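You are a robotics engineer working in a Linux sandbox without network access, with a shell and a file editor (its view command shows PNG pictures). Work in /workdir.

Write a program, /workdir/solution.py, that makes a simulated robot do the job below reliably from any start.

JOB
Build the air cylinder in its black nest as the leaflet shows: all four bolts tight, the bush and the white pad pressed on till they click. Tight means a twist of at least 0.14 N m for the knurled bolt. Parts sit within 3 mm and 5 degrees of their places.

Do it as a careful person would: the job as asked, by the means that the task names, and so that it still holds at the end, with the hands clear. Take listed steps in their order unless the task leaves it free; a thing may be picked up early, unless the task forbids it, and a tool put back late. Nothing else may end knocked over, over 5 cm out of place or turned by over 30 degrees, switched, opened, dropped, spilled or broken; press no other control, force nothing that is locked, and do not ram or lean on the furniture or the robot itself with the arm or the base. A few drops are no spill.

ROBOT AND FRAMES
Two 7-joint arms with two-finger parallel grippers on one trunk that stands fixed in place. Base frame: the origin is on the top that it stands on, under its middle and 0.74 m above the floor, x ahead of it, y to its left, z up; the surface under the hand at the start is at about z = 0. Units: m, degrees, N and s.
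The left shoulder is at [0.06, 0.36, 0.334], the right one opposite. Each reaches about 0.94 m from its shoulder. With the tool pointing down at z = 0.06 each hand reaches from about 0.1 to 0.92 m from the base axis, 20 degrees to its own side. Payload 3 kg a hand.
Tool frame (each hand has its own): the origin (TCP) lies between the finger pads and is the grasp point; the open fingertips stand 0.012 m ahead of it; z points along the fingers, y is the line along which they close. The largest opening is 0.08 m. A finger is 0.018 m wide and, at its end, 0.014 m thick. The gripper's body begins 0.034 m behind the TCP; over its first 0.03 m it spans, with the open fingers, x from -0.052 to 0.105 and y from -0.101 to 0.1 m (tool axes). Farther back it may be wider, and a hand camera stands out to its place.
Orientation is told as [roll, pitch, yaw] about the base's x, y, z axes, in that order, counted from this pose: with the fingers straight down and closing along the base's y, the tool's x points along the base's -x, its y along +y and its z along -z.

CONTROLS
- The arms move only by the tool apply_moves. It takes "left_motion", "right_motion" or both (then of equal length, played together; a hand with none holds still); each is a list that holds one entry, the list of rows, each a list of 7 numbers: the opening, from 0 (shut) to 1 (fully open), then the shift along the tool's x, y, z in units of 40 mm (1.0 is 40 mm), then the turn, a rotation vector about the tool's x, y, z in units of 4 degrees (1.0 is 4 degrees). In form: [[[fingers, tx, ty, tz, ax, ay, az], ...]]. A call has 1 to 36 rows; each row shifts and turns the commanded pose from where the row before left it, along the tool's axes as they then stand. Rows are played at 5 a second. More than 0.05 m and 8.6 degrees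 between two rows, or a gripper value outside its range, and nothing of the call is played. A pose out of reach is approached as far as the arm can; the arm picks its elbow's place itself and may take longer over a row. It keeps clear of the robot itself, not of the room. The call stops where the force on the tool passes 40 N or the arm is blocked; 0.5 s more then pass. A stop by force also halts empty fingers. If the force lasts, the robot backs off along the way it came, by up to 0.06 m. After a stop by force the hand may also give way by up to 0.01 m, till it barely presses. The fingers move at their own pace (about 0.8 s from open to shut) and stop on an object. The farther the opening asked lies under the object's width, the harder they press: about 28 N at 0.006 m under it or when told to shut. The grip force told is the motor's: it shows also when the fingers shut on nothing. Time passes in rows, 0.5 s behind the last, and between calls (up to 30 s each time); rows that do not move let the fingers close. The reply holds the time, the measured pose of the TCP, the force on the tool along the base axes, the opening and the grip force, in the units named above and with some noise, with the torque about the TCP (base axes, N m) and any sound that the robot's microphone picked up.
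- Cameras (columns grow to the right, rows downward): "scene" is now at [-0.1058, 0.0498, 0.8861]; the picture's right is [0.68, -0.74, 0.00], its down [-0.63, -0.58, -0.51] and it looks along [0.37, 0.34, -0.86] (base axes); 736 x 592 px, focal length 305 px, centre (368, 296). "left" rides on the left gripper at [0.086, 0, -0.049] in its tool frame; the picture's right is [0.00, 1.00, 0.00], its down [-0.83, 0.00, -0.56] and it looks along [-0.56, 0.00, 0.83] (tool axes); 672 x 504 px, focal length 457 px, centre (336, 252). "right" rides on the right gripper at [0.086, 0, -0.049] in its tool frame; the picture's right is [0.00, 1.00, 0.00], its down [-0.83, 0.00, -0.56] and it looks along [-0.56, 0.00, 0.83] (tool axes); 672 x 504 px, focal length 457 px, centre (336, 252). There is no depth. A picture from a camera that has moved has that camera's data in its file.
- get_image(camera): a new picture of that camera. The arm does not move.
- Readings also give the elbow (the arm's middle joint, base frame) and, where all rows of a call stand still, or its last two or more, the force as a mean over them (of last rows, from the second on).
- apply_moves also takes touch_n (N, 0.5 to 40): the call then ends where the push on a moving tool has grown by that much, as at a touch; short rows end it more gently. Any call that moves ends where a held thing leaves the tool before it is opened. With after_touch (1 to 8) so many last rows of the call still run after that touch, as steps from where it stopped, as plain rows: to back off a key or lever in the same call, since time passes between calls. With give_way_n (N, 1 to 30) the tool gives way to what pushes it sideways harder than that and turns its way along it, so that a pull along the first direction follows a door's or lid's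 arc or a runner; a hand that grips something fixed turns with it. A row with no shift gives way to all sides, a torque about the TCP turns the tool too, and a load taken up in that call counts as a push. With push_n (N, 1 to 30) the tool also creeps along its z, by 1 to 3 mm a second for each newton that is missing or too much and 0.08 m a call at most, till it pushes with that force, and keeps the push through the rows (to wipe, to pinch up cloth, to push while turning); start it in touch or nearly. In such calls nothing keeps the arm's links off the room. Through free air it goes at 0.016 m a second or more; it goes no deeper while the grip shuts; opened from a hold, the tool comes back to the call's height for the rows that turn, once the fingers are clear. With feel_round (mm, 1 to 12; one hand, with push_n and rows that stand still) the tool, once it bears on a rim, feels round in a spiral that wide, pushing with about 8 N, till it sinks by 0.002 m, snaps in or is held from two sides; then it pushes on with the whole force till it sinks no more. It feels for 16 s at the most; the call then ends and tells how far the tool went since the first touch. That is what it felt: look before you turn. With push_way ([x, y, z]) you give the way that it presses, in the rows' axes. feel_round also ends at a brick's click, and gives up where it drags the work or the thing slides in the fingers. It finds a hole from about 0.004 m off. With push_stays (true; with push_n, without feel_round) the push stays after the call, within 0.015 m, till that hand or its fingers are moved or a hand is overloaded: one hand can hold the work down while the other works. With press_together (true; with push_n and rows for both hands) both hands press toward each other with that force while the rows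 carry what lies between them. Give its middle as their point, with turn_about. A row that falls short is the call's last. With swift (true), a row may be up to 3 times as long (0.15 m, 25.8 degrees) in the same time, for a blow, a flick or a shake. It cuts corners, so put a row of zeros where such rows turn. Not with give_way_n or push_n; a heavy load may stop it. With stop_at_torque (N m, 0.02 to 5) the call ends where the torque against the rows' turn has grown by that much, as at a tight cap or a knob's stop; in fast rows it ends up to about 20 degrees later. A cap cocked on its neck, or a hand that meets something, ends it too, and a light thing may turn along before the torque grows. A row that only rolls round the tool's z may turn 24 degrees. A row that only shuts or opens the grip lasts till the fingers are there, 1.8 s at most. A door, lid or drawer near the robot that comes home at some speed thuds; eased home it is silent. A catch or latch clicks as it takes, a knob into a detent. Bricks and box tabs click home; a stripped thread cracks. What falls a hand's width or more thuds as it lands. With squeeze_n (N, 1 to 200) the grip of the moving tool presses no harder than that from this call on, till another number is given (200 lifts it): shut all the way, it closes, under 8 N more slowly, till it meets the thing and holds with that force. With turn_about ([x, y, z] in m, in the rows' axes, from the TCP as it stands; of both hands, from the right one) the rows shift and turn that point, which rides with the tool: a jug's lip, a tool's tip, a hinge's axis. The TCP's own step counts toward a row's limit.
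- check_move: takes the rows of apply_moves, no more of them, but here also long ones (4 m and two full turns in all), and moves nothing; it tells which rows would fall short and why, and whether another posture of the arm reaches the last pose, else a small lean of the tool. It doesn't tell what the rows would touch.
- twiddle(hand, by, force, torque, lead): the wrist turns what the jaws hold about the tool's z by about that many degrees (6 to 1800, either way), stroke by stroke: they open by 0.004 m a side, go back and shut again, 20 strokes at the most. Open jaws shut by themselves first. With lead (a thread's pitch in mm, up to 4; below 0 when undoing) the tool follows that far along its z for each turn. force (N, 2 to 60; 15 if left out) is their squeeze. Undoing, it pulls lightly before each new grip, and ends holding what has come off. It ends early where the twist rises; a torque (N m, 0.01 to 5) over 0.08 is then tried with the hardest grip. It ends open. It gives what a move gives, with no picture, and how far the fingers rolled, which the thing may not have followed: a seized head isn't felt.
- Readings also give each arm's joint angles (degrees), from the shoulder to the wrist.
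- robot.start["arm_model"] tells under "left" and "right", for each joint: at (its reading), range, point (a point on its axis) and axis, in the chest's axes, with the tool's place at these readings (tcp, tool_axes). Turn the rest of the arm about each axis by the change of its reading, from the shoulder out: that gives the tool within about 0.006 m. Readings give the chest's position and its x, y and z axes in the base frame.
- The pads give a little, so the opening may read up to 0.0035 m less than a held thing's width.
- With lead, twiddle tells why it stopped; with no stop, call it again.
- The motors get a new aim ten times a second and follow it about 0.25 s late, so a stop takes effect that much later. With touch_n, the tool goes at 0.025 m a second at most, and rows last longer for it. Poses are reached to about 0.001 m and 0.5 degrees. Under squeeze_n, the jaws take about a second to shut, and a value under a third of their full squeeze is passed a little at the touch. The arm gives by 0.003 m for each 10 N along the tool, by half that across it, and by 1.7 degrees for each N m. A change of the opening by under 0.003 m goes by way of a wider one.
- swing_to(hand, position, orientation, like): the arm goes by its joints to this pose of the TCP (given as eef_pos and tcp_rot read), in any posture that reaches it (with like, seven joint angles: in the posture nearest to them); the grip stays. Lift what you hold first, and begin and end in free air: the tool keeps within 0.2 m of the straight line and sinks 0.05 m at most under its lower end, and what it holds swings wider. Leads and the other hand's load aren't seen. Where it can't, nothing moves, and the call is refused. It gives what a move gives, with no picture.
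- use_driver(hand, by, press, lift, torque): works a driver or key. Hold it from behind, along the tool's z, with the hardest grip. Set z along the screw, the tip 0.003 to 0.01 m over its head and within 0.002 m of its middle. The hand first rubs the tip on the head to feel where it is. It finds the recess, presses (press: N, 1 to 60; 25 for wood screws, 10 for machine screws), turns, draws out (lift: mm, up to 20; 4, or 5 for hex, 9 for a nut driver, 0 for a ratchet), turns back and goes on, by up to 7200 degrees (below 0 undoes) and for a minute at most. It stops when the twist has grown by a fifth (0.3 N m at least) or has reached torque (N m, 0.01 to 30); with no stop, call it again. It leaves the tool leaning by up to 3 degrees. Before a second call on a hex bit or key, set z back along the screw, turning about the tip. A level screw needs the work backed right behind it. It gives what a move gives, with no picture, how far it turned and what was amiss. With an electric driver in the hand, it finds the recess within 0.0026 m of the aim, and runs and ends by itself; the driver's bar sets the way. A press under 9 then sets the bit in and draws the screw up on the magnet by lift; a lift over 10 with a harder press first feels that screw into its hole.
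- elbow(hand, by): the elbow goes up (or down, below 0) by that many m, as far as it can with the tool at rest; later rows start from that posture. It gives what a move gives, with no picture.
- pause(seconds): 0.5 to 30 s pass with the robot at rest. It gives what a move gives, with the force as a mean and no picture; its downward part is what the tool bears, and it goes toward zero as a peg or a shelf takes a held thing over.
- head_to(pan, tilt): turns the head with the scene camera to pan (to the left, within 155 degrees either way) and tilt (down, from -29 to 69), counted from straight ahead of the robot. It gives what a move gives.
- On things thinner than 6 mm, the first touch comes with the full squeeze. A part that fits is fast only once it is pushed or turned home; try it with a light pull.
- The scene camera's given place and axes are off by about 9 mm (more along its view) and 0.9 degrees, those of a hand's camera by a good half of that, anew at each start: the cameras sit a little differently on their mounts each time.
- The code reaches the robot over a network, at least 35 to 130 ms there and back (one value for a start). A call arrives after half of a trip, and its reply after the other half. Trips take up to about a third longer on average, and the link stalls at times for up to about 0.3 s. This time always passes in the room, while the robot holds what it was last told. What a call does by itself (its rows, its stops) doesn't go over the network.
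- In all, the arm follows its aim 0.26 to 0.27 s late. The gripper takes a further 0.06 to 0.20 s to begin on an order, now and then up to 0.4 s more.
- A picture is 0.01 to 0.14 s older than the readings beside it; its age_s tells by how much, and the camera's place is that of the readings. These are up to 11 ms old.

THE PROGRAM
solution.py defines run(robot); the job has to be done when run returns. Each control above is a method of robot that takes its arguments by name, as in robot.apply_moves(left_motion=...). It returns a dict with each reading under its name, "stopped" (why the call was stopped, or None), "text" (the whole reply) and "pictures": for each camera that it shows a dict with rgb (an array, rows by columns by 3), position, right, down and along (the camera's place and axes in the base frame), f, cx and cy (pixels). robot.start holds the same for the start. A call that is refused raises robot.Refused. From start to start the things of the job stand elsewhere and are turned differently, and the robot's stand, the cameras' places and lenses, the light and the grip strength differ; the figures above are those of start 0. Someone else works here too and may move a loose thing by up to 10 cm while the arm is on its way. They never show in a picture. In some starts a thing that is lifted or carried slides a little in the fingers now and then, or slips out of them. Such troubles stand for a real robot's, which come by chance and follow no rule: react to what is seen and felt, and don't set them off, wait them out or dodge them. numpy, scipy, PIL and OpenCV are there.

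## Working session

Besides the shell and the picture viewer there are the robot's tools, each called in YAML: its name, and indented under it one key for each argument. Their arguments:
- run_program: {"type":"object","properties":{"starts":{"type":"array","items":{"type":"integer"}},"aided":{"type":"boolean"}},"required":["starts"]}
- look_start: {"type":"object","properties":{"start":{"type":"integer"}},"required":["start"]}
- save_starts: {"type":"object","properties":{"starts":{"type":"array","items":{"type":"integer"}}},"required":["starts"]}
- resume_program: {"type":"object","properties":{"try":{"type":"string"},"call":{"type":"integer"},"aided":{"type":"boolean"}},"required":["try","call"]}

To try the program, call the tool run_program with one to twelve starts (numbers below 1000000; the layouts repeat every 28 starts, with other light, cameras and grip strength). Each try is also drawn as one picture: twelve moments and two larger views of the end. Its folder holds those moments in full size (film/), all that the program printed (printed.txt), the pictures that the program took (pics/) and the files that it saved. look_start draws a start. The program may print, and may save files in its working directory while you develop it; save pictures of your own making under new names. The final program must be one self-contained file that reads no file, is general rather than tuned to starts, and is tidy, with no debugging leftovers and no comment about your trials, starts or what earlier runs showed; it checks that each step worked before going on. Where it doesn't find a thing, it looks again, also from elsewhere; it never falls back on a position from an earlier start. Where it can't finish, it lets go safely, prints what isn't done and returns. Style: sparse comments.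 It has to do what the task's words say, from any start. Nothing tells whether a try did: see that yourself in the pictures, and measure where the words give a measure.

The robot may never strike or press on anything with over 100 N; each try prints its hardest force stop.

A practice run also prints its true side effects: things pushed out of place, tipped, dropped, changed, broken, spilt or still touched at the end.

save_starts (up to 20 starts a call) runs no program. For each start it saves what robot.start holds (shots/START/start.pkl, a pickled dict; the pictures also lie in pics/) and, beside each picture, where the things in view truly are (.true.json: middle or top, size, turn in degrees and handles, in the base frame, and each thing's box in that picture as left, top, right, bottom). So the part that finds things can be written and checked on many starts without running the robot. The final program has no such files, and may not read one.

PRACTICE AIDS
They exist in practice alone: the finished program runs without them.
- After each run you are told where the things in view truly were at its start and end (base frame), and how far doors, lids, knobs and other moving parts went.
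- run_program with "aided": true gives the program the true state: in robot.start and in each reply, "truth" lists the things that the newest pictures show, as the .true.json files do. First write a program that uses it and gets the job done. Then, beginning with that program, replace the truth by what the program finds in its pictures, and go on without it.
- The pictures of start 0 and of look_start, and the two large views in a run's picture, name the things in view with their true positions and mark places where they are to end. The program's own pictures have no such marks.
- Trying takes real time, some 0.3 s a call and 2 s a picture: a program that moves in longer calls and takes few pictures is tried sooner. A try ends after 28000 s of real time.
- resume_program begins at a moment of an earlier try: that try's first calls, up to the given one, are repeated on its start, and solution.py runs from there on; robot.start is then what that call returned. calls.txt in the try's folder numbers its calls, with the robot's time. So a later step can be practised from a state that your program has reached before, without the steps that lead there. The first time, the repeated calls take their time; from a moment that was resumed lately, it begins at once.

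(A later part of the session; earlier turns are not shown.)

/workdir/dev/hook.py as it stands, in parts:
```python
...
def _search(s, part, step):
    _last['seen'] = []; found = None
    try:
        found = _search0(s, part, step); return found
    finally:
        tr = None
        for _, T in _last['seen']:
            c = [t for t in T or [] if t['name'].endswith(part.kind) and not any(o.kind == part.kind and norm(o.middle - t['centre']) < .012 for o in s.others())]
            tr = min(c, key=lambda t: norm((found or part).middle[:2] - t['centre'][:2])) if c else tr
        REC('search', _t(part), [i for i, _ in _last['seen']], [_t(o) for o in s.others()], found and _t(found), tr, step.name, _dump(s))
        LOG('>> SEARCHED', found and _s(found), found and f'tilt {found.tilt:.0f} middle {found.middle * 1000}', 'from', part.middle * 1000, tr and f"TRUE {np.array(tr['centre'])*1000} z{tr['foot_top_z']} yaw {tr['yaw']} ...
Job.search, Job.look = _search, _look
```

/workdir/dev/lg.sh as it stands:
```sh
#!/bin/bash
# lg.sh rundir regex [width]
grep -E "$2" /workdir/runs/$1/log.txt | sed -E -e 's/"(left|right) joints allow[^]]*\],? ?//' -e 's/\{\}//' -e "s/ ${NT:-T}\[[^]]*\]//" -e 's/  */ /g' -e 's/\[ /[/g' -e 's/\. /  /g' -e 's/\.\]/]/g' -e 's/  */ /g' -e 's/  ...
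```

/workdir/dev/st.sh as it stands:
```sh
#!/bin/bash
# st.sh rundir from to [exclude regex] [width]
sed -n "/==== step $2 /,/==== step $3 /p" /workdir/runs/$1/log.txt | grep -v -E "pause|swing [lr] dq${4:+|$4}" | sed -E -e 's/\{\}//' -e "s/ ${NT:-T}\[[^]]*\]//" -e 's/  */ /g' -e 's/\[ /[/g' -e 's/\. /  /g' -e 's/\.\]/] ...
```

```bash
cd /workdir; for s in 192 178 182 184 175; do echo "== $s"; ls runs/027_start$s | tr '\n' ' '; tail -n 3 runs/027_start$s/log.txt | cut -c1-220; tail -n 3 runs/027_start$s/printed.txt; grep "====" runs/027_start$s/log.txt | tail -1; ls -l --time-style=full-iso runs/027_start$s/log.txt | cut -c24-70; done; free -m; nproc
```

```text
== 192
calls.txt film film.png log.txt pics printed.txt rec.pkl solution.py state0.pkl state1.pkl state10.pkl state2.pkl state3.pkl state4.pkl state5.pkl state6.pkl state7.pkl state8.pkl state9.pkl   564 793s swing r dq 2 -> [513.7 187.4 235.7] [ -0.1   8.2 150. ] F[-0.5 -0.4  0.3] T[3. 0. 0.] w79.9 q[ 50  33   3  86 -11  60 -92]  
  567 796s swing r dq 1 -> [485.8 170.8 236.6] [ -0.4   7.  119.5] F[ 0.4  0.2 -0.3] T[-1. -3.  0.] w79.9 q[ 50  30   4  90 -10  63 -62]  
  568 798s swing r dq 2 -> [456.2 154.  236.5] [ 0.   8.2 89.9] F[-0.3  0.   0.9] T[ 3.  1. -3.] w79.9 q[ 53  26   1  95  -6  66 -34]  
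the bolt has left the fingers
==== step 10 bolt after call 537 real 1261 cpu 149
t 97375 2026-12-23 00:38:22.715100041 +0000 run
== 178
calls.txt film film.png log.txt pics printed.txt rec.pkl solution.py state0.pkl state1.pkl   138 202s swing l dq 1 -> [351.9 165.4 235.8] [ -0.2   7.9 -29.8] F[ 0.  -0.3  0.5] T[ 2. -2.  5.] w79.6 q[ 33 -22   1 156   1  54   3]  
  141 205s swing l dq 0 -> [381.9 181.5 235.7] [ -0.1   6.9 -59.8] F[-1.1  0.   0.3] T[0. 3. 1.] w79.6 q[ 29 -20   1 154  -4  52 -27]  
  142 206s swing l dq 0 -> [409.7 198.5 235.8] [  0.    8.2 -90. ] F[0.4 0.6 0. ] T[1. 2. 1.] w79.6 q[ 25 -18   2 153  -9  49 -57]  
the bolt has left the fingers
==== step 1 cushion ring after call 105 real 218 cpu 20
t 18641 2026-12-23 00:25:09.259355987 +0000 run
== 182
calls.txt film film.png log.txt pics printed.txt rec.pkl solution.py state0.pkl state1.pkl state2.pkl state3.pkl state4.pkl   666 978s swing l dq 2 -> [166.6  -3.9 236.2] [ -0.1   8.  -60.4] F[ 0.2 -0.6 -0.6] T[ 0.  4. -1.] w79.5 q[ 69 -17   4 151   4  54  10]  
  669 981s swing l dq 1 -> [200.9  -4.7 235.9] [  0.    7.  -90.3] F[ 0.6 -0.3 -0.9] T[-1. -1. -2.] w79.5 q[ 64 -16   6 150  -1  52 -20]  
  670 982s swing l dq 0 -> [233.8  -4.2 235.5] [  -0.1    7.9 -120. ] F[ 1.4 -0.4  0.3] T[-1.  1.  1.] w79.5 q[ 61 -14   5 149  -6  50 -49]  
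the piston has left the fingers
the cushion ring does not go in
the bolt has left the fingers
==== step 4 magnet ring after call 375 real 935 cpu 108
t 101555 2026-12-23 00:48:26.515122109 +0000 ru
== 184
calls.txt film film.png log.txt pics printed.txt rec.pkl solution.py state0.pkl state1.pkl state10.pkl state11.pkl state2.pkl state3.pkl state4.pkl state5.pkl state6.pkl state7.pkl state8.pkl state9.pkl   694 926s swing r dq 1 -> [419.8 129.5 236.1] [-0.2  7.8 90.2] F[-0.3 -0.1  0.3] T[ 2.  2. -2.] w79.5 q[ 56  19  -1 106  -5  61 -33]  
  697 929s swing r dq 3 -> [391.5 146.9 235.8] [-0.1  6.6 60.1] F[-0.2 -0.5 -0.9] T[1. 0. 4.] w79.5 q[ 59  19  -2 106   0  61  -4]  
  698 930s swing r dq 2 -> [361.9 162.8 235.7] [ 0.  8. 30.] F[-0.6 -0.5  0.7] T[0. 1. 1.] w79.5 q[ 59  19   0 106   4  62  26]  
test drop cushion ring
test drop bolt 4
==== step 11 bolt after call 655 real 1398 cpu 178
t 122039 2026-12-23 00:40:16.551104202 +0000 ru
== 175
calls.txt film film.png log.txt pics printed.txt rec.pkl solution.py state0.pkl state1.pkl state2.pkl state3.pkl state4.pkl state5.pkl state6.pkl state7.pkl state8.pkl   931 1515s swing r dq 0 -> [ 400.9 -122.2  542.5] [-5.8 -6.2 41.6] F[-0.6  0.8  0. ] T[ 1. -2.  2.] w79.6 q[ 25 -29   9 118   0  84  -8]  
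  932 1516s swing r dq 1 -> [340.6   7.6 391.6] [-4.8  1.4 64.7] F[-0.2  0.1 -0.2] T[-2. -1.  0.] w79.6 q[ 38 -17  15 128  -1  69 -12]  
  933 1517s swing r dq 0 -> [199.5  68.6 235.8] [-0.1  8.1 89.8] F[-0.2  0.4 -0.5] T[ 3. -1.  0.] w79.6 q[ 53  -5  19 138  -1  54 -17]  
test drop bush
STEP FAILED bush the bush cannot be brought to its place
the bolt 1 does not go in
==== step 8 bolt after call 729 real 1809 cpu 302
t 140116 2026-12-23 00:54:40.612536636 +0000 ru
               total        used        free      shared  buff/cache   available
Mem:            3984         363        3323          13         524        3621
Swap:              0           0           0
2
```

```bash
cd /workdir && sed -n 1,110p src/40_view.py; cat dev/srch.py
```

```text
# ---------------------------------------------------------------- pictures

LENS_DOUBT = vec(4 * MM, 4 * MM, 7 * MM, 0.4, 0.4, 0.4)
FINGER = MM * np.array([[x, y, z] for x in (-11, 11) for y, z in ((-2, 13), (15, 13), (-2, -22), (29, -22))])
WOOD_TINT = vec(0.25, -0.44, 4.5)
COLOURS = {
    "wood": [((-0.1, 0.11), (-0.24, 0.17), (-1.3, 0.8)), ((0, 0.18), (-0.42, 0), (-1.4, -0.35))],
    "blue": ((-3, -0.55), (0.6, 3), (-3, 3)),
    "yellow": ((-0.15, 0.12), (-3, -0.55), (-1, 3)),
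    "green": ((-3, -0.3), (-3, -0.04), (-1.6, 3)),
    "copper": ((0.05, 0.45), (-0.8, -0.2), (-1.6, 3)),
    "red": ((0.45, 3), (-0.1, 1), (-3, 3)),
    "light": ((-0.36, -0.13), (0.2, 0.6), (-0.45, 3)),
    "dark": ((-0.36, -0.09), (0.18, 0.65), (-4, -0.3)),
}


def grid(xs, ys, step, z=0.0):
    x, y = np.meshgrid(np.arange(*xs, step), np.arange(*ys, step), indexing="ij")
    return np.stack([x, y, np.full_like(x, z)], -1)


class View:
    """A hand camera's picture. Its lens, shared by all that camera's views, holds the mount's error:
    a shift and a turn in the camera's axes."""

    def __init__(self, picture, lens, opening, balls):
        self.rgb = np.ascontiguousarray(picture["rgb"])
        self.tones = np.sqrt(np.float32(self.rgb) + 10)
        self.given_at = vec(picture["position"])
        self.given_axes = turned(turn_of(np.transpose([picture[k] for k in ("right", "down", "along")])))
        self.f, self.centre = picture["f"], vec(picture["cx"], picture["cy"]) - 0.5
        self.lens, self.opening, self.balls = lens, opening, balls
        self.tool = self.given_axes @ CAMERA_AXES.T
        self.tcp = self.given_at - self.tool @ CAMERA_AT

    @property
    def eye(self):
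        return self.given_at + self.given_axes @ self.lens[:3]

    @property
    def axes(self):
        return self.given_axes @ turned(self.lens[3:])

    def project(self, points):
        seen = (points - self.eye) @ self.axes
        return seen[..., :2] / np.maximum(seen[..., 2:], MM) * self.f + self.centre

    def rays(self, pixels):
        axes = self.axes
        return unit((pixels - self.centre) / self.f @ axes[:, :2].T + axes[:, 2])

    def sample(self, image, pixels, smooth=cv2.INTER_LINEAR):
        rows = np.float32(pixels).reshape(len(pixels), -1, 2)
        return cv2.remap(image, rows, None, smooth).reshape(pixels.shape[:-1] + image.shape[2:])

    def open_pixels(self, fingers=False):
        """Where the robot is not in the picture's way."""
        mask = np.zeros(self.rgb.shape[:2], np.uint8)
        mask[2:-2, 2:-2] = 1
        for side in () if fingers else (1, -1):
            corners = self.tcp + (FINGER + vec(0, self.opening / 2, 0)) * vec(1, side, 1) @ self.tool.T
            cv2.fillConvexPoly(mask, cv2.convexHull(np.int32(self.project(corners).round())), 0)
        eye, axes = self.eye, self.axes
        around = np.linspace(0, 2 * np.pi, 16)[:, None]
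        for ball in self.balls[(self.balls[:, :3] - eye) @ axes[:, 2] > self.balls[:, 3]]:
            u = unit(np.cross(ball[:3] - eye, axes[:, 0]))
            v = unit(np.cross(ball[:3] - eye, u))
            outline = self.project(ball[:3] + ball[3] * (u * np.cos(around) + v * np.sin(around)))
            cv2.fillConvexPoly(mask, np.int32(np.clip(outline, -3e4, 3e4)), 0)
        return mask

    def shows(self, points):
        return self.sample(self.open_pixels(), self.project(points), cv2.INTER_NEAREST) > 0

    @cached_property
    def tints(self):
        """Logarithms of red over green, blue over green and green, counted from the table's wood."""
        spots = grid((0.1, 0.42), (-0.55, 0.55), 0.005).reshape(-1, 3)
        logs = np.log(cv2.GaussianBlur(np.float32(self.rgb), (0, 0), 0.7) + 8)
        tints = logs[..., [0, 2, 1]] - logs[..., 1:2] * np.float32([1, 1, 0])
        seen = self.sample(tints, self.project(spots))[self.shows(spots)]
        seen = np.vstack([seen, tints[::40, ::40].reshape(-1, 3)])
        return tints - np.float32(np.median([WOOD_TINT, *seen[norm((seen - WOOD_TINT)[:, :2]) < 0.2]], 0))

    def colour(self, name):
        """How well each pixel has that colour, from 0 to 1."""
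        shares = []
        for low, high in np.float32(COLOURS[name]).reshape(-1, 3, 2).swapaxes(1, 2):
            inside = np.minimum(self.tints - low, high - self.tints) / np.float32([0.05, 0.1, 0.3])
            shares.append(np.minimum(np.minimum(inside[..., 0], inside[..., 1]), inside[..., 2]))
        return np.clip(np.max(shares, 0) + 0.5, 0, 1)

    @cached_property
    def coils(self):
        """The spring as a filled outline."""
        green = self.colour("green")
        count, labels = cv2.connectedComponents(cv2.dilate(np.uint8(green > 0.5), np.ones((5, 5))))
        filled = np.zeros(self.rgb.shape, np.float32)
        for k in range(1, count):
            cv2.fillConvexPoly(filled, cv2.convexHull(np.argwhere((labels == k) & (green > 0.5))[:, ::-1]), (3, 3, 3))
        return cv2.GaussianBlur(filled, (0, 0), 1)

    @cached_property
    def features(self):
        grey = np.uint8(255 * (cv2.cvtColor(self.rgb, cv2.COLOR_RGB2GRAY) / 255) ** 0.7)
        mask = cv2.erode(self.open_pixels(), np.ones((15, 15)))
        points, looks = cv2.SIFT_create(1200, enable_precise_upscale=True).detectAndCompute(grey, mask)
        return np.array([point.pt for point in points]), looks

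# offline test of the search on recorded cases: srch.py glob [kind] [part/of]
exec(open('/workdir/dev/lib.py').read())
import os
def cases(pat):
    for d in sorted(glob.glob('/workdir/runs/'+pat)):
        if not os.path.exists(d+'/rec.pkl'): continue
        f=open(d+'/rec.pkl','rb'); S=[]
        while True:
            try: a=pickle.load(f)
            except Exception: break
            if a[0]=='search' and not any(b[5]['name']==a[5]['name'] and norm(vec(b[5]['centre'])-a[5]['centre'])<.012 and abs(b[5]['tilt']-a[5]['tilt'])<5 for b in S): S.append(a)
        if S:
            V=rec(os.path.basename(d))[0]
            for a in S: yield os.path.basename(d),V,a
if __name__=='__main__':
  ims=[]; i0,n0=map(int,(sys.argv[3] if len(sys.argv)>3 else '0/1').split('/'))
  for i,(d,V,a) in enumerate(cases(sys.argv[1])):
    p=Thing(*a[1]); ref=Thing(*a[4]); tr=a[5]; others=[Thing(*o) for o in a[3]]; b=a[7]['base']; kind=p.kind
    if len(sys.argv)>2 and sys.argv[2] not in kind or i%n0!=i0: continue
    room=Room(b[0],b[1],tuple(Thing(*l) for l in b[2]),blocks=[x for o in others for x in o.blocks()]+ARM_FEET,clutter=np.float32(b[3]))
    views=[V[i] for i in a[2][-3:]]; t0=time.time(); xs,ys=(p if len(a[2])<4 else ref).middle[:2,None]+(-.22,.22)
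    C=[(t,1.) for _,t in candidates(kind,views,xs,ys,room.leaflets,others,3,BOLT_FOOT*(kind=='bolt'))]+list(fallen_candidates(kind,views,xs,ys,room,others))
    E=sorted([(e[0]*w,e[1],w,t) for t,w in C for e in [evidence(t,views,others)]],key=lambda x:-x[0])
    ang=lambda t:np.degrees(np.arccos(np.clip(abs(t.axis@ref.axis) if kind in REVERSIBLE else t.axis@ref.axis,-1,1)))
    good=lambda t:norm(t.middle-ref.middle)<.004 and ang(t)<9
    f=lambda e:'-' if not e else '%.0f c%.2f%s t%.0f d%.0f a%.0f'%(e[0],e[1],'F'*(e[2]<1),e[3].tilt,norm(e[3].middle-ref.middle)*1000,ang(e[3]))
    print(d[4:],a[2][0],kind,'tilt',tr['tilt'],'z%.0f'%(tr['centre'][2]*1000),'ref %.0f c%.2f'%evidence(ref,views,others),'OK ' if E and good(E[0][3]) else 'BAD',f(E and E[0]),'| wrong',f(next((e for e in E if not good(e[3])),None)),'| far',f(next((e for e in E if norm(e[3].middle-ref.middle)>.03),None)),len(C),'%.0fs'%(time.time()-t0),flush=True)
    if not(E and good(E[0][3])): ims+=[label(crop(v,[E[0][3] if E else ref],others,260,1.6,centre=ref.middle),f'{d[9:]} {v.id}') for v in (views*3)[:3]]
  if ims: sheet(ims[:24],6,f'/tmp/s{i0}.png')
```

```bash
cd /workdir && for s in 176 177 179 180 181 182 184 175 187 171; do echo "== $s"; dev/lg.sh 027_start$s 'SEARCHED' 260 | sed -E 's/>> SEARCHED //; s/ \[[^]]*\] yaw/ yaw/; s/ lean \[[^]]*\]//; s/ from \[[^]]*\]//; s/\[([0-9]+), [0-9, ]* ([0-9]+)\]$/#\1-\2/; s/ z\[[^]]*\]//; s/middle //'; done
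```

```text
== 176
bolt yaw -153.5 tilt 0 [401.4 118.6 67.5] TRUE [400 119 67] yaw 108.0 tilt 2 #132-140
cushion ring yaw -0.0 tilt 0 [232.4 467.4 4.9] TRUE [231 467 5] yaw -117.0 tilt 0 [242]
magnet ring yaw -0.0 tilt 0 [295 364.4 4.6] TRUE [295 364 5] yaw 159.0 tilt 0 #458-466
magnet ring yaw -0.0 tilt 0 [295.6 361.5 4.6] TRUE [296 361 5] yaw 157.0 tilt 0 #501-510
== 177
cushion ring yaw -0.0 tilt 0 [233.8 229.6 4.9] TRUE [234 229 5] yaw 38.0 tilt 0 #118-126
cushion ring yaw -0.0 tilt 0 [153 258.9 4.9] TRUE [154 258 5] yaw 26.0 tilt 0 #140-148
barrel yaw -52.1 tilt 90 [167.9 232 19] TRUE [169 231 19] yaw 38.0 tilt 90 #251-261
barrel yaw -0.0 tilt 0 [280.1 46.1 35] TRUE [280 46 35] yaw 92.0 tilt 0 #294-303
piston yaw -0.0 tilt 0 [427.4 219 56] TRUE [428 219 56] yaw -33.0 tilt 0 #363-372
piston yaw -0.0 tilt 0 [426.1 218.2 56] TRUE [427 218 56] yaw -33.0 tilt 0 #390-399
front head yaw 0.1 tilt 0 [330.9 419 11] TRUE [331 419 11] yaw 0.0 tilt 0 #558-567
wiper ring yaw -0.0 tilt 0 [440.8 352.4 4.5] TRUE [441 352 5] yaw -144.0 tilt 0 #823-832
== 179
cushion ring yaw -0.0 tilt 0 [220.9 376.9 4.9] TRUE [221 377 5] yaw -151.0 tilt 0 #198-207
cushion ring yaw 158.1 tilt 0 [329.8 365.7 28.7] TRUE [330 366 29] yaw 127.0 tilt 9 #265-274
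== 180
cushion ring yaw -0.0 tilt 0 [168.4 375.8 4.9] TRUE [169 376 5] yaw 73.0 tilt 0 #188-197
cushion ring yaw -0.0 tilt 0 [168.5 375.6 4.9] TRUE [169 376 5] yaw 73.0 tilt 0 #255-273
piston yaw -0.0 tilt 0 [159.5 145 56] TRUE [160 145 56] yaw 122.0 tilt 0 #398-407
wiper ring yaw -65.7 tilt 0 [326.2 217 13] TRUE [327 217 13] yaw -175.0 tilt 0 #792-800
pad yaw 0.1 tilt 0 [327.7 263.6 142.5] TRUE [330 265 137] yaw -46.0 tilt 0 #840-888
== 181
rear head yaw 59.9 tilt 180 [192.8 101.2 12] TRUE [197 108 12] yaw -30.0 tilt 180 #103-112
rear head yaw 75.4 tilt 90 [240.4 66.2 29] TRUE [240 66 37] yaw 165.0 tilt 90 #214-250
rear head yaw 75.6 tilt 90 [240.1 66.2 29] TRUE [240 66 37] yaw 165.0 tilt 90 #263-272
rear head yaw 75.5 tilt 90 [240.3 66.2 29] TRUE [240 66 37] yaw 165.0 tilt 90 #285-307
rear head yaw 75.4 tilt 90 [240.2 66.1 29] TRUE [240 66 37] yaw 165.0 tilt 90 #321-343
rear head yaw -104.7 tilt 90 [240.3 66 29] TRUE [240 66 37] yaw 165.0 tilt 90 #357-395
rear head yaw -135.2 tilt 0 [166.5 62.1 12] TRUE [172 67 12] yaw 135.0 tilt 0 #425-436
barrel yaw -0.0 tilt 0 [409.1 502.3 35] TRUE [409 502 35] yaw 123.0 tilt 0 #532-541
magnet ring yaw -0.0 tilt 0 [199.2 436.5 4.6] TRUE [199 437 5] yaw 67.0 tilt 0 [697, 702]
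bolt yaw -122.3 tilt 87 [277.9 165.8 6.3] TRUE [276 167 10] yaw 150.0 tilt 91 #936-944
bolt yaw -0.1 tilt 0 [308.6 287 85] TRUE [309 287 85] yaw 66.0 tilt 0 #1068-1077
== 182
rear head yaw 41.1 tilt 0 [421.7 526.5 12] TRUE [416 521 12] yaw -49.0 tilt 0 [122, 125]
piston yaw -0.0 tilt 0 [435.1 385.6 56] TRUE [435 386 56] yaw -76.0 tilt 0 #148-155
magnet ring yaw -0.0 tilt 0 [173.3 336.5 4.6] TRUE [173 336 5] yaw 93.0 tilt 0 #437-445
magnet ring yaw -0.0 tilt 0 [173.3 336.3 4.6] TRUE [173 336 5] yaw 93.0 tilt 0 #511-520
== 184
cushion ring yaw 171.4 tilt 0 [327.7 243 38.1] TRUE [328 243 37] yaw 173.0 tilt 0 #154-163
magnet ring yaw -0.0 tilt 0 [199.9 483.9 4.6] TRUE [200 484 5] yaw 168.0 tilt 0 [380, 385]
== 175
magnet ring yaw -0.0 tilt 0 [84.5 647 4.6] TRUE [84 647 5] yaw 22.0 tilt 0 #260-274
bush yaw -114.5 tilt 71 [471 433.6 10.6] TRUE [471 433 11] yaw -144.0 tilt 71 #429-462
pad yaw -0.0 tilt 0 [406.3 376.9 10.5] TRUE [406 377 11] yaw 94.0 tilt 0 #465-474
bush yaw -113.4 tilt 71 [471.6 433.2 10.6] TRUE [471 433 10] yaw -153.0 tilt 71 #502-520
bush yaw -113.1 tilt 71 [471.5 432.9 10.6] TRUE [471 433 10] yaw -153.0 tilt 71 #551-569
bush yaw -112.9 tilt 71 [471.6 433.1 10.6] TRUE [471 433 10] yaw -153.0 tilt 71 #611-618
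bush yaw -113.7 tilt 71 [471.5 432.9 10.6] TRUE [471 433 10] yaw -153.0 tilt 71 #651-669
bush yaw -113.6 tilt 71 [471.6 433.1 10.6] TRUE [471 433 10] yaw -153.0 tilt 71 #700-707
== 187
rear head yaw -118.9 tilt 0 [237.1 406.3 12] TRUE [241 414 12] yaw 151.0 tilt 0 #106-114
spring yaw -0.0 tilt 0 [276.4 163.9 17] TRUE [276 164 20] yaw -52.0 tilt 180 #401-423
spring yaw 156.6 tilt 0 [276.7 160.6 17] TRUE [276 161 20] yaw -51.0 tilt 180 #440-447
spring yaw -0.0 tilt 0 [277.1 158.1 17] TRUE [277 159 20] yaw -51.0 tilt 180 #466-473
spring yaw -0.0 tilt 0 [276.5 157.4 17] TRUE [277 158 20] yaw -51.0 tilt 180 #496-505
spring yaw -0.0 tilt 0 [276.4 157.4 17] TRUE [277 158 20] yaw -51.0 tilt 180 #521-530
front head yaw 5.5 tilt 180 [374.3 146.4 11] None #583-590
bush yaw 10.9 tilt 0 [400.3 174.6 10.6] None #828-836
front head yaw 165.3 tilt 180 [377.2 125.5 11] None #877-885
== 171
wiper ring yaw -0.0 tilt 0 [160.8 228.9 4.5] TRUE [161 229 5] yaw -22.0 tilt 0 #220-228
piston yaw -0.0 tilt 0 [260.8 441.8 56] TRUE [261 442 56] yaw -46.0 tilt 0 #249-258
bolt yaw 37.7 tilt 0 [397.2 202.5 67] TRUE [397 202 67] yaw 70.0 tilt 1 #463-470
bush yaw -0.0 tilt 0 [84.4 227.5 10.6] TRUE [85 228 11] yaw -25.0 tilt 0 #518-584
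bolt yaw 169.1 tilt 87 [431.4 628.7 6.3] TRUE [432 629 6] yaw -100.0 tilt 87 #589-602
bolt yaw 169.0 tilt 87 [431.4 628.5 6.3] TRUE [432 629 6] yaw -100.0 tilt 87 #814-822
bolt yaw 169.1 tilt 87 [431.6 628.7 6.3] TRUE [432 629 6] yaw -100.0 tilt 87 #842-850
bolt yaw 169.0 tilt 87 [431.6 628.5 6.3] TRUE [432 629 6] yaw -100.0 tilt 87 #870-878
bolt yaw 169.1 tilt 87 [431.5 628.7 6.3] TRUE [432 629 6] yaw -100.0 tilt 87 #898-906
bolt yaw 169.1 tilt 87 [431.5 628.5 6.3] TRUE [432 629 6] yaw -100.0 tilt 87 #926-934
pad yaw -2.9 tilt 90 [293 358.8 11] TRUE [328 63 11] yaw -149.0 tilt 0 [1022, 1026, 1030, 1034, 1038, 1042, 1046, 1051, 1055, 1060, 1063, 1068, 1071, 1096, 1113, 1118, 11
```

```bash
cd /workdir && for r in 027_start180:1 027_start182:4; do echo $r; k=${r#*:}; dev/st.sh ${r%:*} $k $((k+1)) "err" 210 | uniq -w 22 | sed -n '/>> rake/,/>> set_down/p' | head -24; done
```

```text
027_start180:1
>> rake stance bolt right rise 70 [230.4 382.6 98.5] [25.1 13.4 58.9] q[74 57 -7 55 34 78 4] cost 1.1 held [17.3 0 58.2]
fit fit_held [149] bolt [159 355.9 75.4] yaw 52.8 lean [34.6 13.6] moved [0.1 -0.1 -0.1] c 0.38 TRUE [196 370 122] z[0.069, 0.176] yaw 99.0 tilt 41
fit locate [149] cushion ring [168.6 375.8 0] yaw -0.0 moved [0.2 -0.4 0] c 0.51 TRUE [169 376 5] z[0.0, 0.01] yaw 73.0 tilt 0
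 150 apply r o0 d[1.1 -0.7 0] -> [231 382 168.1] [25.2 12.3 58.6] F[4 -1 0] w16.8 
 151 apply r touch_n: 3.0 o0 d[-15 -29.2 61.6] -> [230.6 382.5 167.1] [25.5 12.3 58.5] F[0.1 1 -1.1] w16.8 TOUCH 
 152 apply r touch_n: 5.0 o0 d[-24.4 3 -4.5] -> [243.7 403.7 166.6] [25.5 12.4 58.5] F[0.3 -0.1 -1.5] w16.8 
 153 apply r o0 d[3.8 7.4 -15.6] -> [242.9 404 183.4] [25.4 12.4 58.5] F[0.4 0.5 -0.3] w16.8 
fit is_gone [155] cushion ring [181.8 396.6 0] yaw -0.0 moved [2.3 1.7 0] c 0.10 TRUE [169 376 5] z[0.0, 0.01] yaw 73.0 tilt 0
fit fit_held [155] bolt [171.5 379.8 88.9] yaw 52.9 lean [34.1 12.5] moved [1.1 -0.3 -0.7] c 0.36 TRUE [208 392 136] z[0.082, 0.19] yaw 99.0 tilt 40
fit locate [155] cushion ring [181.8 397.1 0] yaw -0.0 moved [2.3 2.3 0] c 0.10 TRUE [169 376 5] z[0.0, 0.01] yaw 73.0 tilt 0
>> set_down stance bolt right rise 70 [336.3 150.5 127.5] [1 -18.8 -120] q[64 25 -3 102 1 72 -179] cost 0.3 held [17.3 -0.9 58]
>> rake stance bolt right rise 70 [230.5 382.3 98.5] [25.1 13.4 58.9] q[81 58 -20 55 44 81 1] cost 1.4 held [17.3 0 58.2]
fit fit_held [226] bolt [158.9 355.3 75.8] yaw 52.7 lean [34.7 13.4] moved [1 -0.6 -0.8] c 0.37 TRUE [196 369 122] z[0.068, 0.177] yaw -87.0 tilt 41
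fit locate [226] cushion ring [168.6 375.7 0] yaw -0.0 moved [0.2 -0.1 0] c 0.50 TRUE [169 376 5] z[0.0, 0.01] yaw 73.0 tilt 0
 227 apply r o0 d[0 -0.2 -0.1] -> [231.5 381.4 169.2] [24.9 12.4 58.5] F[2 -0.9 0.6] w16.8 
 228 apply r touch_n: 3.0 o0 d[-15.1 -29.1 61.9] -> [231.4 382.5 167.2] [25 12.3 58.4] F[0.8 -0.3 0.2] w16.8 TOUCH 
 229 apply r touch_n: 5.0 o0 d[-24.4 3 -4.6] -> [243.3 403.9 166.2] [25.1 12.4 58.4] F[0 0.6 -0.9] w16.8 
 230 apply r o0 d[3.8 7.3 -15.6] -> [241.6 405.3 184.5] [25.1 12.4 58.4] F[0.2 0.8 -0.6] w16.8 
fit is_gone [232] cushion ring [181.6 396.6 0] yaw -0.0 moved [2.1 1.8 0] c 0.09 TRUE [169 376 5] z[0.0, 0.01] yaw 73.0 tilt 0
fit fit_held [232] bolt [169.2 380 90.4] yaw 52.8 lean [34.3 12.6] moved [0.4 -0.4 -0.2] c 0.35 TRUE [206 393 138] z[0.083, 0.192] yaw -87.0 tilt 40
fit locate [232] cushion ring [182.7 396.7 0] yaw -0.0 moved [3.1 1.9 0] c 0.10 TRUE [169 376 5] z[0.0, 0.01] yaw 73.0 tilt 0
>> set_down stance bolt right rise 70 [335.7 147.3 127.7] [0.5 -19 75] q[59 10 3 134 14 18 -26] cost 0.3 held [18.4 -0.4 57.8]
>> rake stance bolt right rise 70 [230.5 382 98.5] [25.1 13.4 58.9] q[63 57 14 57 16 75 10] cost 1.1 held [17.3 0 58.2]
fit fit_held [303] bolt [159.2 355 72.9] yaw 53.5 lean [33.7 13.5] moved [-0.2 0.2 -0.2] c 0.40 TRUE [195 369 121] z[0.068, 0.173] yaw -158.0 tilt 39
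027_start182:4
>> rake stance bolt left rise 70 [235.9 360 78.5] [42.7 41.7 78.8] q[-2 -4 -10 160 10 80 43] cost 1.0 held [-5.7 0 59.4]
fit fit_held [407] bolt [155.6 329.7 69.3] yaw 50.4 lean [39.5 14.8] moved [3.9 1 -4] c 0.50 TRUE [197 345 110] z[0.063, 0.158] yaw -157.0 tilt 48
fit locate [407] magnet ring [173.5 336.6 0] yaw -0.0 moved [0.4 -0.3 0] c 0.49 TRUE [173 336 5] z[0.0, 0.009] yaw 93.0 tilt 0
 408 apply l o0 d[0.8 -0.2 0.8] -> [238 359.2 149.1] [45.9 43.3 81.7] F[6.4 -1.3 -0.3] w17.3 
 409 apply l touch_n: 3.0 o0 d[-48.8 -37.7 35.1] -> [237.9 359.2 149.3] [45.7 43.6 81.8] F[4.9 -1.1 -1.3] w17.5 TOUCH 
 410 apply l touch_n: 5.0 o0 d[-8.7 -8.9 -21.7] -> [257.8 368.6 148.6] [47.3 43.7 81.9] F[-0.6 0.2 -0.3] w17.2 
 411 apply l o0 d[11.8 9.1 -8.5] -> [257.5 368.3 165.8] [47.1 43.6 81.8] F[-0.7 -0.5 -0.8] w17.2 
fit is_gone [413] magnet ring [193.1 345.6 0] yaw -0.0 moved [-1 1.4 0] c 0.09 TRUE [173 336 5] z[0.0, 0.009] yaw 93.0 tilt 0
fit fit_held [413] bolt [169 341.1 91.3] yaw 46.4 lean [42.6 12.9] moved [0 5 -1.5] c 0.50 TRUE [214 355 130] z[0.084, 0.175] yaw -156.0 tilt 51
fit locate [413] magnet ring [184.4 338.1 0] yaw -0.0 moved [-9.7 -6.1 0] c 0.16 TRUE [173 336 5] z[0.0, 0.009] yaw 93.0 tilt 0
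>> set_down stance bolt left rise 70 [451.1 169.3 124.9] [1.4 11.2 -67.5] q[15 -3 13 143 -10 48 -32] cost 0.4 held [-10.7 -1.2 56.9]
>> rake stance bolt right rise 70 [222.3 354.3 98.1] [0 28 20] q[69 60 4 48 18 90 49] cost 1.0 held [11.5 0 59.2]
fit fit_held [477] bolt [156 327.2 69.3] yaw 20.9 lean [31.8 12.9] moved [3.5 2.1 -3.1] c 0.58 TRUE [189 341 119] z[0.064, 0.173] yaw 30.0 tilt 37
fit locate [477] magnet ring [173 336.3 0] yaw -0.0 moved [-0.2 -0.1 0] c 0.47 TRUE [173 336 5] z[0.0, 0.009] yaw 93.0 tilt 0
 478 apply r o0 d[0 -0.2 0] -> [222.6 353.1 168.4] [0.6 30.9 19.7] F[1.6 -1.2 -0.4] w17.1 
 479 apply r touch_n: 3.0 o0 d[-35.3 -1 59.2] -> [222.1 353.6 164.7] [0.7 30.9 19.7] F[0.5 0.2 -1.4] w17.1 TOUCH 
 480 apply r touch_n: 5.0 o0 d[-21.5 0.3 -12.8] -> [236.3 359.7 164.7] [0.9 30.8 19.7] F[0.1 -0.9 0.6] w17.1 
 481 apply r o0 d[8.8 0.2 -14.8] -> [235.9 359.2 182.1] [1 30.7 19.7] F[-0.2 -0.1 -0.4] w17.1 
fit fit_held [483] bolt [170.3 334.8 81.9] yaw 20.1 lean [31 11.7] moved [7 1.3 -5.4] c 0.53 TRUE [203 347 132] z[0.076, 0.188] yaw 30.0 tilt 35
fit locate [483] magnet ring [199.2 338.6 0] yaw -0.0 moved [5.5 -5.2 0] c 0.06 TRUE [173 336 5] z[0.0, 0.009] yaw 93.0 tilt 0
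>> set_down stance bolt right rise 70 [448.2 168.6 128.4] [1.6 -4.8 82.4] q[51 25 3 105 4 46 -32] cost 0.2 held [4.1 -1.6 61.2]
>> rake stance bolt right rise 70 [222.3 354.1 98.1] [0 28 20] q[69 60 4 48 18 90 49] cost 1.0 held [11.5 0 59.2]
!! TROUBLE in rake the bolt has left the fingers
 543 apply r o8 -> [456.4 291.8 332.2] [-8.9 -3.8 150.4] F[-0.6 -0.2 0.1] w8.2 
```

```bash
cd /workdir && for r in 027_start179:1 027_start181:4 027_start184:4 027_start176:1; do echo $r; k=${r#*:}; dev/st.sh ${r%:*} $k $((k+1)) "err" 170 | uniq -w 22 | sed -n '/>> rake/,/>> set_down/p' > /tmp/x; head -6 /tmp/x; grep "fit locate" /tmp/x | tail -n +2 | cut -c1-110; done
```

```text
027_start179:1
>> rake stance bolt right rise 70 [216.6 380.4 96.4] [39.6 6.4 62.3] q[69 50 1 71 44 67 -11] cost 0.4 held [0 0 59]
fit fit_held [153] bolt [144.5 407.5 74.4] yaw 57.1 lean [34.7 -12.6] moved [1.2 0.5 -0.8] c 0.48 TRUE [181 394 121] z[0.067, 0.176] yaw 47.0 tilt 40
fit locate [153] cushion ring [166.3 398.7 0] yaw -0.0 moved [-0.3 0.1 0] c 0.50 TRUE [166 399 5] z[0.0, 0.01] yaw -140.0 tilt 0
 154 apply r o0 d[0.8 -0.2 -0.1] -> [216.4 379.9 166.9] [39.7 6.3 62.4] F[0.2 -0.1 0.2] w17.2 
 155 apply r touch_n: 3.0 o0 d[-7.6 -43.9 53] -> [217.4 378.6 96.7] [39.8 6.3 62.4] F[-0.4 -0.5 -0.6] w17.2 
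 156 apply r touch_n: 5.0 o0 d[-3.4 -18.8 -16.1] -> [240.8 370.5 97.2] [39.7 6.3 62.4] F[-0.7 0 0.7] w17.2 
fit locate [159] cushion ring [186.3 391.8 0] yaw -0.0 moved [-0.7 0.6 0] c 0.52 TRUE [186 392 5] z[0.0, 0.01]
fit locate [165] cushion ring [203.9 385.7 0] yaw -0.0 moved [-3 1.6 0] c 0.53 TRUE [204 385 5] z[0.0, 0.01] y
fit locate [171] cushion ring [220.9 377.3 0] yaw -0.0 moved [-2.2 -0.8 0] c 0.53 TRUE [221 377 5] z[0.0, 0.01
027_start181:4
>> rake stance bolt left rise 70 [196.7 437 96.7] [0 64 0] q[-5 -4 -8 160 -13 87 -5] cost 1.2 held [-23 0 56.6]
fit fit_held [654] bolt [118.1 436.4 73] yaw 0.4 lean [36 0.2] moved [0 0 0.3] c 0.48 TRUE [156 437 121] z[0.066, 0.176] yaw 152.0 tilt 39
fit locate [654] magnet ring [142.7 436.7 0] yaw -0.0 moved [1 -0.4 0] c 0.29 TRUE [142 436 5] z[0.0, 0.009] yaw 60.0 tilt 0
 655 apply l o0 d[-0.6 -0.6 -1.3] -> [198.6 435.5 166.4] [0.7 65 0.6] F[1.3 -0.3 0.1] w17.0 
 656 apply l touch_n: 3.0 o0 d[-63.3 -0.4 29.7] -> [197.9 435.2 96.5] [0.7 65 0.6] F[0.5 -0.2 -1] w17.0 
 657 apply l touch_n: 5.0 o0 d[-10.6 0.3 -22.6] -> [224 435.5 96.2] [0.7 65 0.6] F[0.1 -0.2 0.1] w17.0 
fit locate [660] magnet ring [162.4 439.9 0] yaw -0.0 moved [-2.3 3.1 0] c 0.33 TRUE [162 440 5] z[0.0, 0.009]
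fit locate [666] magnet ring [182 438.2 0] yaw -0.0 moved [-2.3 -0.1 0] c 0.37 TRUE [182 438 5] z[0.0, 0.009] 
fit locate [672] magnet ring [199.3 436.8 0] yaw -0.0 moved [-2.5 -0.3 0] c 0.42 TRUE [199 437 5] z[0.0, 0.009
027_start184:4
>> rake stance bolt left rise 70 [171.9 484.9 78.6] [46.7 45.9 64.7] q[-36 -2 7 161 -17 81 28] cost 2.2 held [-11.5 0 59.2]
fit fit_held [318] bolt [76.8 484.9 72.6] yaw 27.4 lean [44.6 -0.3] moved [-0.1 0.1 0] c 0.52 TRUE [124 484 112] z[0.066, 0.158] yaw -171.0 tilt 51
fit locate [318] magnet ring [104.4 484.2 0] yaw -0.0 moved [0.1 -0.1 0] c 0.39 TRUE [105 484 5] z[0.0, 0.009] yaw 156.0 tilt 0
 319 apply l o0 d[0.1 -0.4 -0.2] -> [171.9 484.6 148.5] [47.2 46.3 65.1] F[-0.5 -0.1 -1.8] w17.1 
 320 apply l touch_n: 3.0 o0 d[-50.2 -35.3 32.4] -> [172.1 484.4 79] [47.2 46.3 65.1] F[-0.1 -0.1 -1.2] w17.1 
 321 apply l touch_n: 5.0 o0 d[-7.2 -9.8 -21.8] -> [197.2 483.8 78.7] [47.4 46.4 65.1] F[0.1 -0.4 0.5] w17.1 
fit locate [324] magnet ring [121.8 482.7 0] yaw -0.0 moved [-4.6 -1.5 0] c 0.39 TRUE [122 483 5] z[0.0, 0.009
fit locate [330] magnet ring [140.2 482.6 0] yaw -0.0 moved [-3.6 -0.5 0] c 0.38 TRUE [140 483 5] z[0.0, 0.009
fit locate [336] magnet ring [158 482.4 0] yaw -0.0 moved [-4.2 -0.8 0] c 0.40 TRUE [158 482 5] z[0.0, 0.009] 
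fit locate [342] magnet ring [177.6 483.4 0] yaw -0.0 moved [-2.4 0.1 0] c 0.38 TRUE [178 484 5] z[0.0, 0.009]
fit locate [348] magnet ring [194.8 484.4 0] yaw -0.0 moved [-4.7 0.3 0] c 0.39 TRUE [195 484 5] z[0.0, 0.009]
fit locate [354] magnet ring [200.2 484.1 0] yaw -0.0 moved [-4.1 -0.2 0] c 0.40 TRUE [200 484 5] z[0.0, 0.009
027_start176:1
>> rake stance bolt right rise 70 [180.5 456.5 96.9] [32.6 39.9 15] q[69 62 8 54 48 62 46] cost 2.1 held [-11.5 0 59.2]
fit fit_held [164] bolt [121.2 508 75.8] yaw -7.9 lean [27.7 -24.5] moved [-0.1 -0.1 -0.1] c 0.37 TRUE [150 482 122] z[0.068, 0.176] yaw 33.0 tilt 41
fit locate [164] cushion ring [141.8 498.2 0] yaw -0.0 moved [-0.1 -0.3 0] c 0.53 TRUE [141 498 5] z[0.0, 0.01] yaw -134.0 tilt 0
 165 apply r o0 d[0.2 0.1 0.3] -> [180.1 456.6 166.4] [31.7 40.1 14.9] F[0.3 -0.4 -0.6] w17.0 
 166 apply r touch_n: 3.0 o0 d[-45.7 -28.6 46.3] -> [179.5 456.6 95] [31.8 40.1 14.9] F[0.7 0.5 0.1] w17.0 
 167 apply r touch_n: 5.0 o0 d[-15.7 -5.2 -18.7] -> [203.6 448.2 94.7] [31.8 40.2 15] F[0.3 0.1 -0.7] w17.0 
fit locate [170] cushion ring [157.4 494.2 0] yaw -0.0 moved [-5.1 3.5 0] c 0.48 TRUE [157 494 5] z[0.0, 0.01]
fit locate [176] cushion ring [172.5 487.1 0] yaw -0.0 moved [-5.5 0.7 0] c 0.52 TRUE [172 487 5] z[0.0, 0.01]
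fit locate [182] cushion ring [189.3 484.3 0] yaw -0.0 moved [-3.8 4.6 0] c 0.51 TRUE [189 484 5] z[0.0, 0.01]
fit locate [188] cushion ring [204.6 477 0] yaw -0.0 moved [-4.9 1.4 0] c 0.50 TRUE [204 477 5] z[0.0, 0.01] y
fit locate [194] cushion ring [221.2 470.5 0] yaw -0.0 moved [-3.9 1.8 0] c 0.52 TRUE [221 470 5] z[0.0, 0.01]
fit locate [200] cushion ring [232 466.7 0] yaw -0.0 moved [-3.9 2.5 0] c 0.51 TRUE [231 467 5] z[0.0, 0.01] y
```

```bash
cd /workdir && dev/st.sh 027_start175 7 8 "fit_held" 190 | sed -n '/>> draw/,/>> recover/p' | head -24; dev/st.sh 027_start171 11 12 "fit_held" 190 | sed -n '/>> draw/,/>> recover/p' | head -19;  dev/st.sh 027_start187 5 6 "fit_held|err" 190 | grep -B9 -m1 "cannot get"
```

```text
>> draw stance bush left rise 70 [477.7 434.2 43.4] [22 18 -150] q[-111 60 73 152 -102 29 -107] cost 4.3 held [-15.9 -13.6 26.1]
fit locate [483] bush [474.8 442.4 7.2] yaw -114.1 lean [-22.1 -49.4] moved [-0.4 -0.3 0] c 0.45 TRUE [471 433 11] z[-0.006, 0.027] yaw -144.0 tilt 71
 484 apply l o0 d[-0.4 0.1 -0.1] -> [477.3 433.8 113] [22 18.2 -149.7] F[0.4 0.1 -0.9] w0.1 
 err [-0.1 -0.1 -0.4] [0.1 -0.2 -0.1]
 485 apply l touch_n: 4.0 o0 d[-15.5 -17.8 44.1] -> [477.1 433.7 62.4] [22 18.2 -149.8] F[-0.2 0.5 -0.1] w0.1 
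 err [-0.3 -0.2 -1] [0.1 -0.2 -0.2]
fit locate [487] bush [474.6 442.1 7.2] yaw -114.6 lean [-22.6 -49.3] moved [-0.2 -0.3 0] c 0.41 TRUE [471 433 11] z[-0.006, 0.027] yaw -144.0 tilt 71
 488 apply l o0 d[-0.4 0.2 -0.1] -> [477.1 433.9 62.5] [22 18.2 -150.2] F[0.1 0.8 0.7] w0.1 
 err [0 0.3 -0.9] [0.1 -0.2 -0.1]
 489 apply l touch_n: 4.0 o0 d[-6.2 -7.1 17.6] -> [477 433.7 42.9] [22 18.2 -150.2] F[-0.4 -1 0.4] w0.1 
 err [-0.1 0.1 -0.5] [0.1 -0.2 -0.1]
 490 apply l push_n: 4.0 o0 -> [476.8 433.4 38.1] [22 18.2 -150.3] F[-1.2 1.1 5.2] w0.1 
 491 apply l push_n: 4.0 o0 d[-0.2 -92.7 -37.5] -> [428.1 517.8 18.3] [22.3 18.2 -150.3] F[3.4 -4.8 6.1] w0.1 
 err [1.3 -2.2 -19.8] [-0.1 -0.3 -0.3]
 492 apply l o0 d[29.4 33.9 -83.9] -> [427.1 519.5 112.1] [22.2 18.1 -150.2] F[0.5 -0.7 -0.4] w0.1 
 err [-1 1.7 -1.3] [-0.1 -0.2 -0.2]
>> recover bush [424.6 528.7 7.2] yaw -114.6 lean [-22.6 -49.3] bush
>> draw stance bush left rise 70 [478.1 433.8 43.4] [22 18 -150] q[-111 60 73 152 -103 29 -107] cost 4.2 held [-15.8 -13.5 26.1]
fit locate [532] bush [475.4 442.3 7.2] yaw -112.8 lean [-21 -49.9] moved [-0.1 -0.2 0] c 0.45 TRUE [471 433 10] z[-0.007, 0.028] yaw -153.0 tilt 71
 533 apply l o0 d[-0.1 0.1 0] -> [478.2 433.6 113.2] [22 17.9 -149.2] F[0.3 0 0.4] w0.0 
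 err [0.1 -0.1 -0.2] [-0.1 0.1 0.1]
 534 apply l touch_n: 4.0 o0 d[-15.5 -17.8 44.1] -> [478.2 432.9 63.8] [22 17.9 -149.2] F[-1.1 0.7 -0.8] w0.0 
 err [0.1 -0.8 0.4] [-0.1 0.1 0.1]
fit locate [536] bush [475 442.3 7.2] yaw -113.0 lean [-21.2 -49.9] moved [-0.5 0.1 0] c 0.40 TRUE [471 433 10] z[-0.007, 0.028] yaw -153.0 tilt 71
>> draw stance bolt left rise 70 [402.2 574.6 32.5] [-8 6 60] q[-19 5 -13 153 27 26 4] cost 1.8 held [-63.8 4.5 19.2]
fit locate [800] bolt [491.6 617.4 2.9] yaw 169.0 lean [-56.1 11] moved [0.4 0.2 0] c 0.44 TRUE [432 629 6] z[-0.009, 0.021] yaw -100.0 tilt 87
 801 apply l o0 d[-0.5 -0.1 0] -> [402.5 574.8 102.3] [-8 6.2 59.8] F[0.8 1.1 0.2] w0.0 
 err [0 -0.2 -0.2] [-0.2 0.1 -0.1]
 802 apply l touch_n: 4.0 o0 d[-4.6 6.1 43.3] -> [402 574.9 58.3] [-8 6.2 59.9] F[-0.1 0.2 0] w0.0 
 err [-0.5 -0.1 -0.2] [-0.2 0.1 0]
fit locate [804] bolt [491.9 619.5 2.9] yaw 170.0 lean [-56.3 10] moved [0.3 2.1 0] c 0.41 TRUE [432 629 6] z[-0.009, 0.021] yaw -100.0 tilt 87
 805 apply l o0 d[-1 -0.7 0] -> [403.4 574.9 58.4] [-8 6.2 60.9] F[0 0.4 0] w0.0 
 err [-0.2 -0.7 -0.1] [-0.2 0.1 0]
 806 apply l touch_n: 4.0 o0 d[-2.7 3.6 25.6] -> [403.4 575.6 33.2] [-8 6.2 60.8] F[0 0.4 -0.5] w0.0 
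 err [-0.2 0 0.7] [-0.2 0.1 -0.1]
 807 apply l push_n: 4.0 o0 -> [403.6 575.8 26.4] [-8 6.2 60.9] F[0.7 -0.3 0.1] w0.0 
 808 apply l push_n: 4.0 o0 d[75.2 65.9 -1.3] -> [310.4 541.2 15] [-8 6 60.9] F[2.2 0 4.4] w0.0 
 err [0.8 -0.4 -11.4] [0 0 0]
 809 apply l o0 d[9.1 -12.1 -86.1] -> [310.9 540.9 100.2] [-8 6.1 60.9] F[0.6 -0.7 -0.3] w0.0 
 err [0.5 -0.3 -2.3] [-0.1 0 0]
>> recover bolt [397.9 585.3 2.9] yaw 170.0 lean [-56.3 10] bolt 4
>> draw stance bolt left rise 70 [402.2 574.5 32.5] [-8 6 60] q[-19 5 -13 153 27 26 4] cost 1.8 held [-63.8 4.5 19.2]
fit locate [828] bolt [491.4 616.9 2.9] yaw 169.0 lean [-56.1 10.9] moved [0.2 0 0] c 0.41 TRUE [432 629 6] z[-0.009, 0.021] yaw -100.0 tilt 87
>> search spring [280.1 244.1 189.7] yaw 64.8 lean [-0.3 -0.1] spring
>> SEARCHED spring [276.4 163.9 -2] yaw -0.0 tilt 0 middle [276.4 163.9 17] from [280.1 244.1 208.7] TRUE [276 164 20] z[0.0, 0.04] yaw -52.0 tilt 180 [401, 405, 409, 414, 419, 423]
>> draw stance spring right rise 70 [273.8 176.1 52.3] [-8 42 180] q[71 22 2 126 -79 38 -41] cost 2.5 held [-21.7 16 26]
fit locate [427] spring [276.1 164 -2] yaw -0.0 moved [-0.3 0.1 0] c 0.40 TRUE [276 164 20] z[0.0, 0.04] yaw -52.0 tilt 180
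 428 apply r o0 d[-0.2 -0.1 -0.2] -> [273.7 176.3 122.3] [-7.8 42.2 -180] F[-1.1 -0.8 -0.3] w0.0 
 429 apply r touch_n: 4.0 o0 d[-28.1 4.3 30.9] -> [273.5 176 80.9] [-7.8 42.2 -180] F[0.1 0.1 0.2] w0.0 
fit locate [431] spring [276.3 164.1 -2] yaw -0.0 moved [0.1 0.1 0] c 0.44 TRUE [276 164 20] z[0.0, 0.04] yaw -52.0 tilt 180
 432 apply r o0 d[0.1 -0.1 0.1] -> [273.5 176 81] [-7.8 42.2 -180] F[-0.1 -1 -1] w0.0 
 433 apply r touch_n: 4.0 o0 d[-18.7 2.9 20.6] -> [273.5 177.4 55.2] [-7.8 42.2 180] F[0.6 -0.5 2.1] w0.0 TOUCH 
!! TROUBLE in draw the right arm cannot get where it should
```

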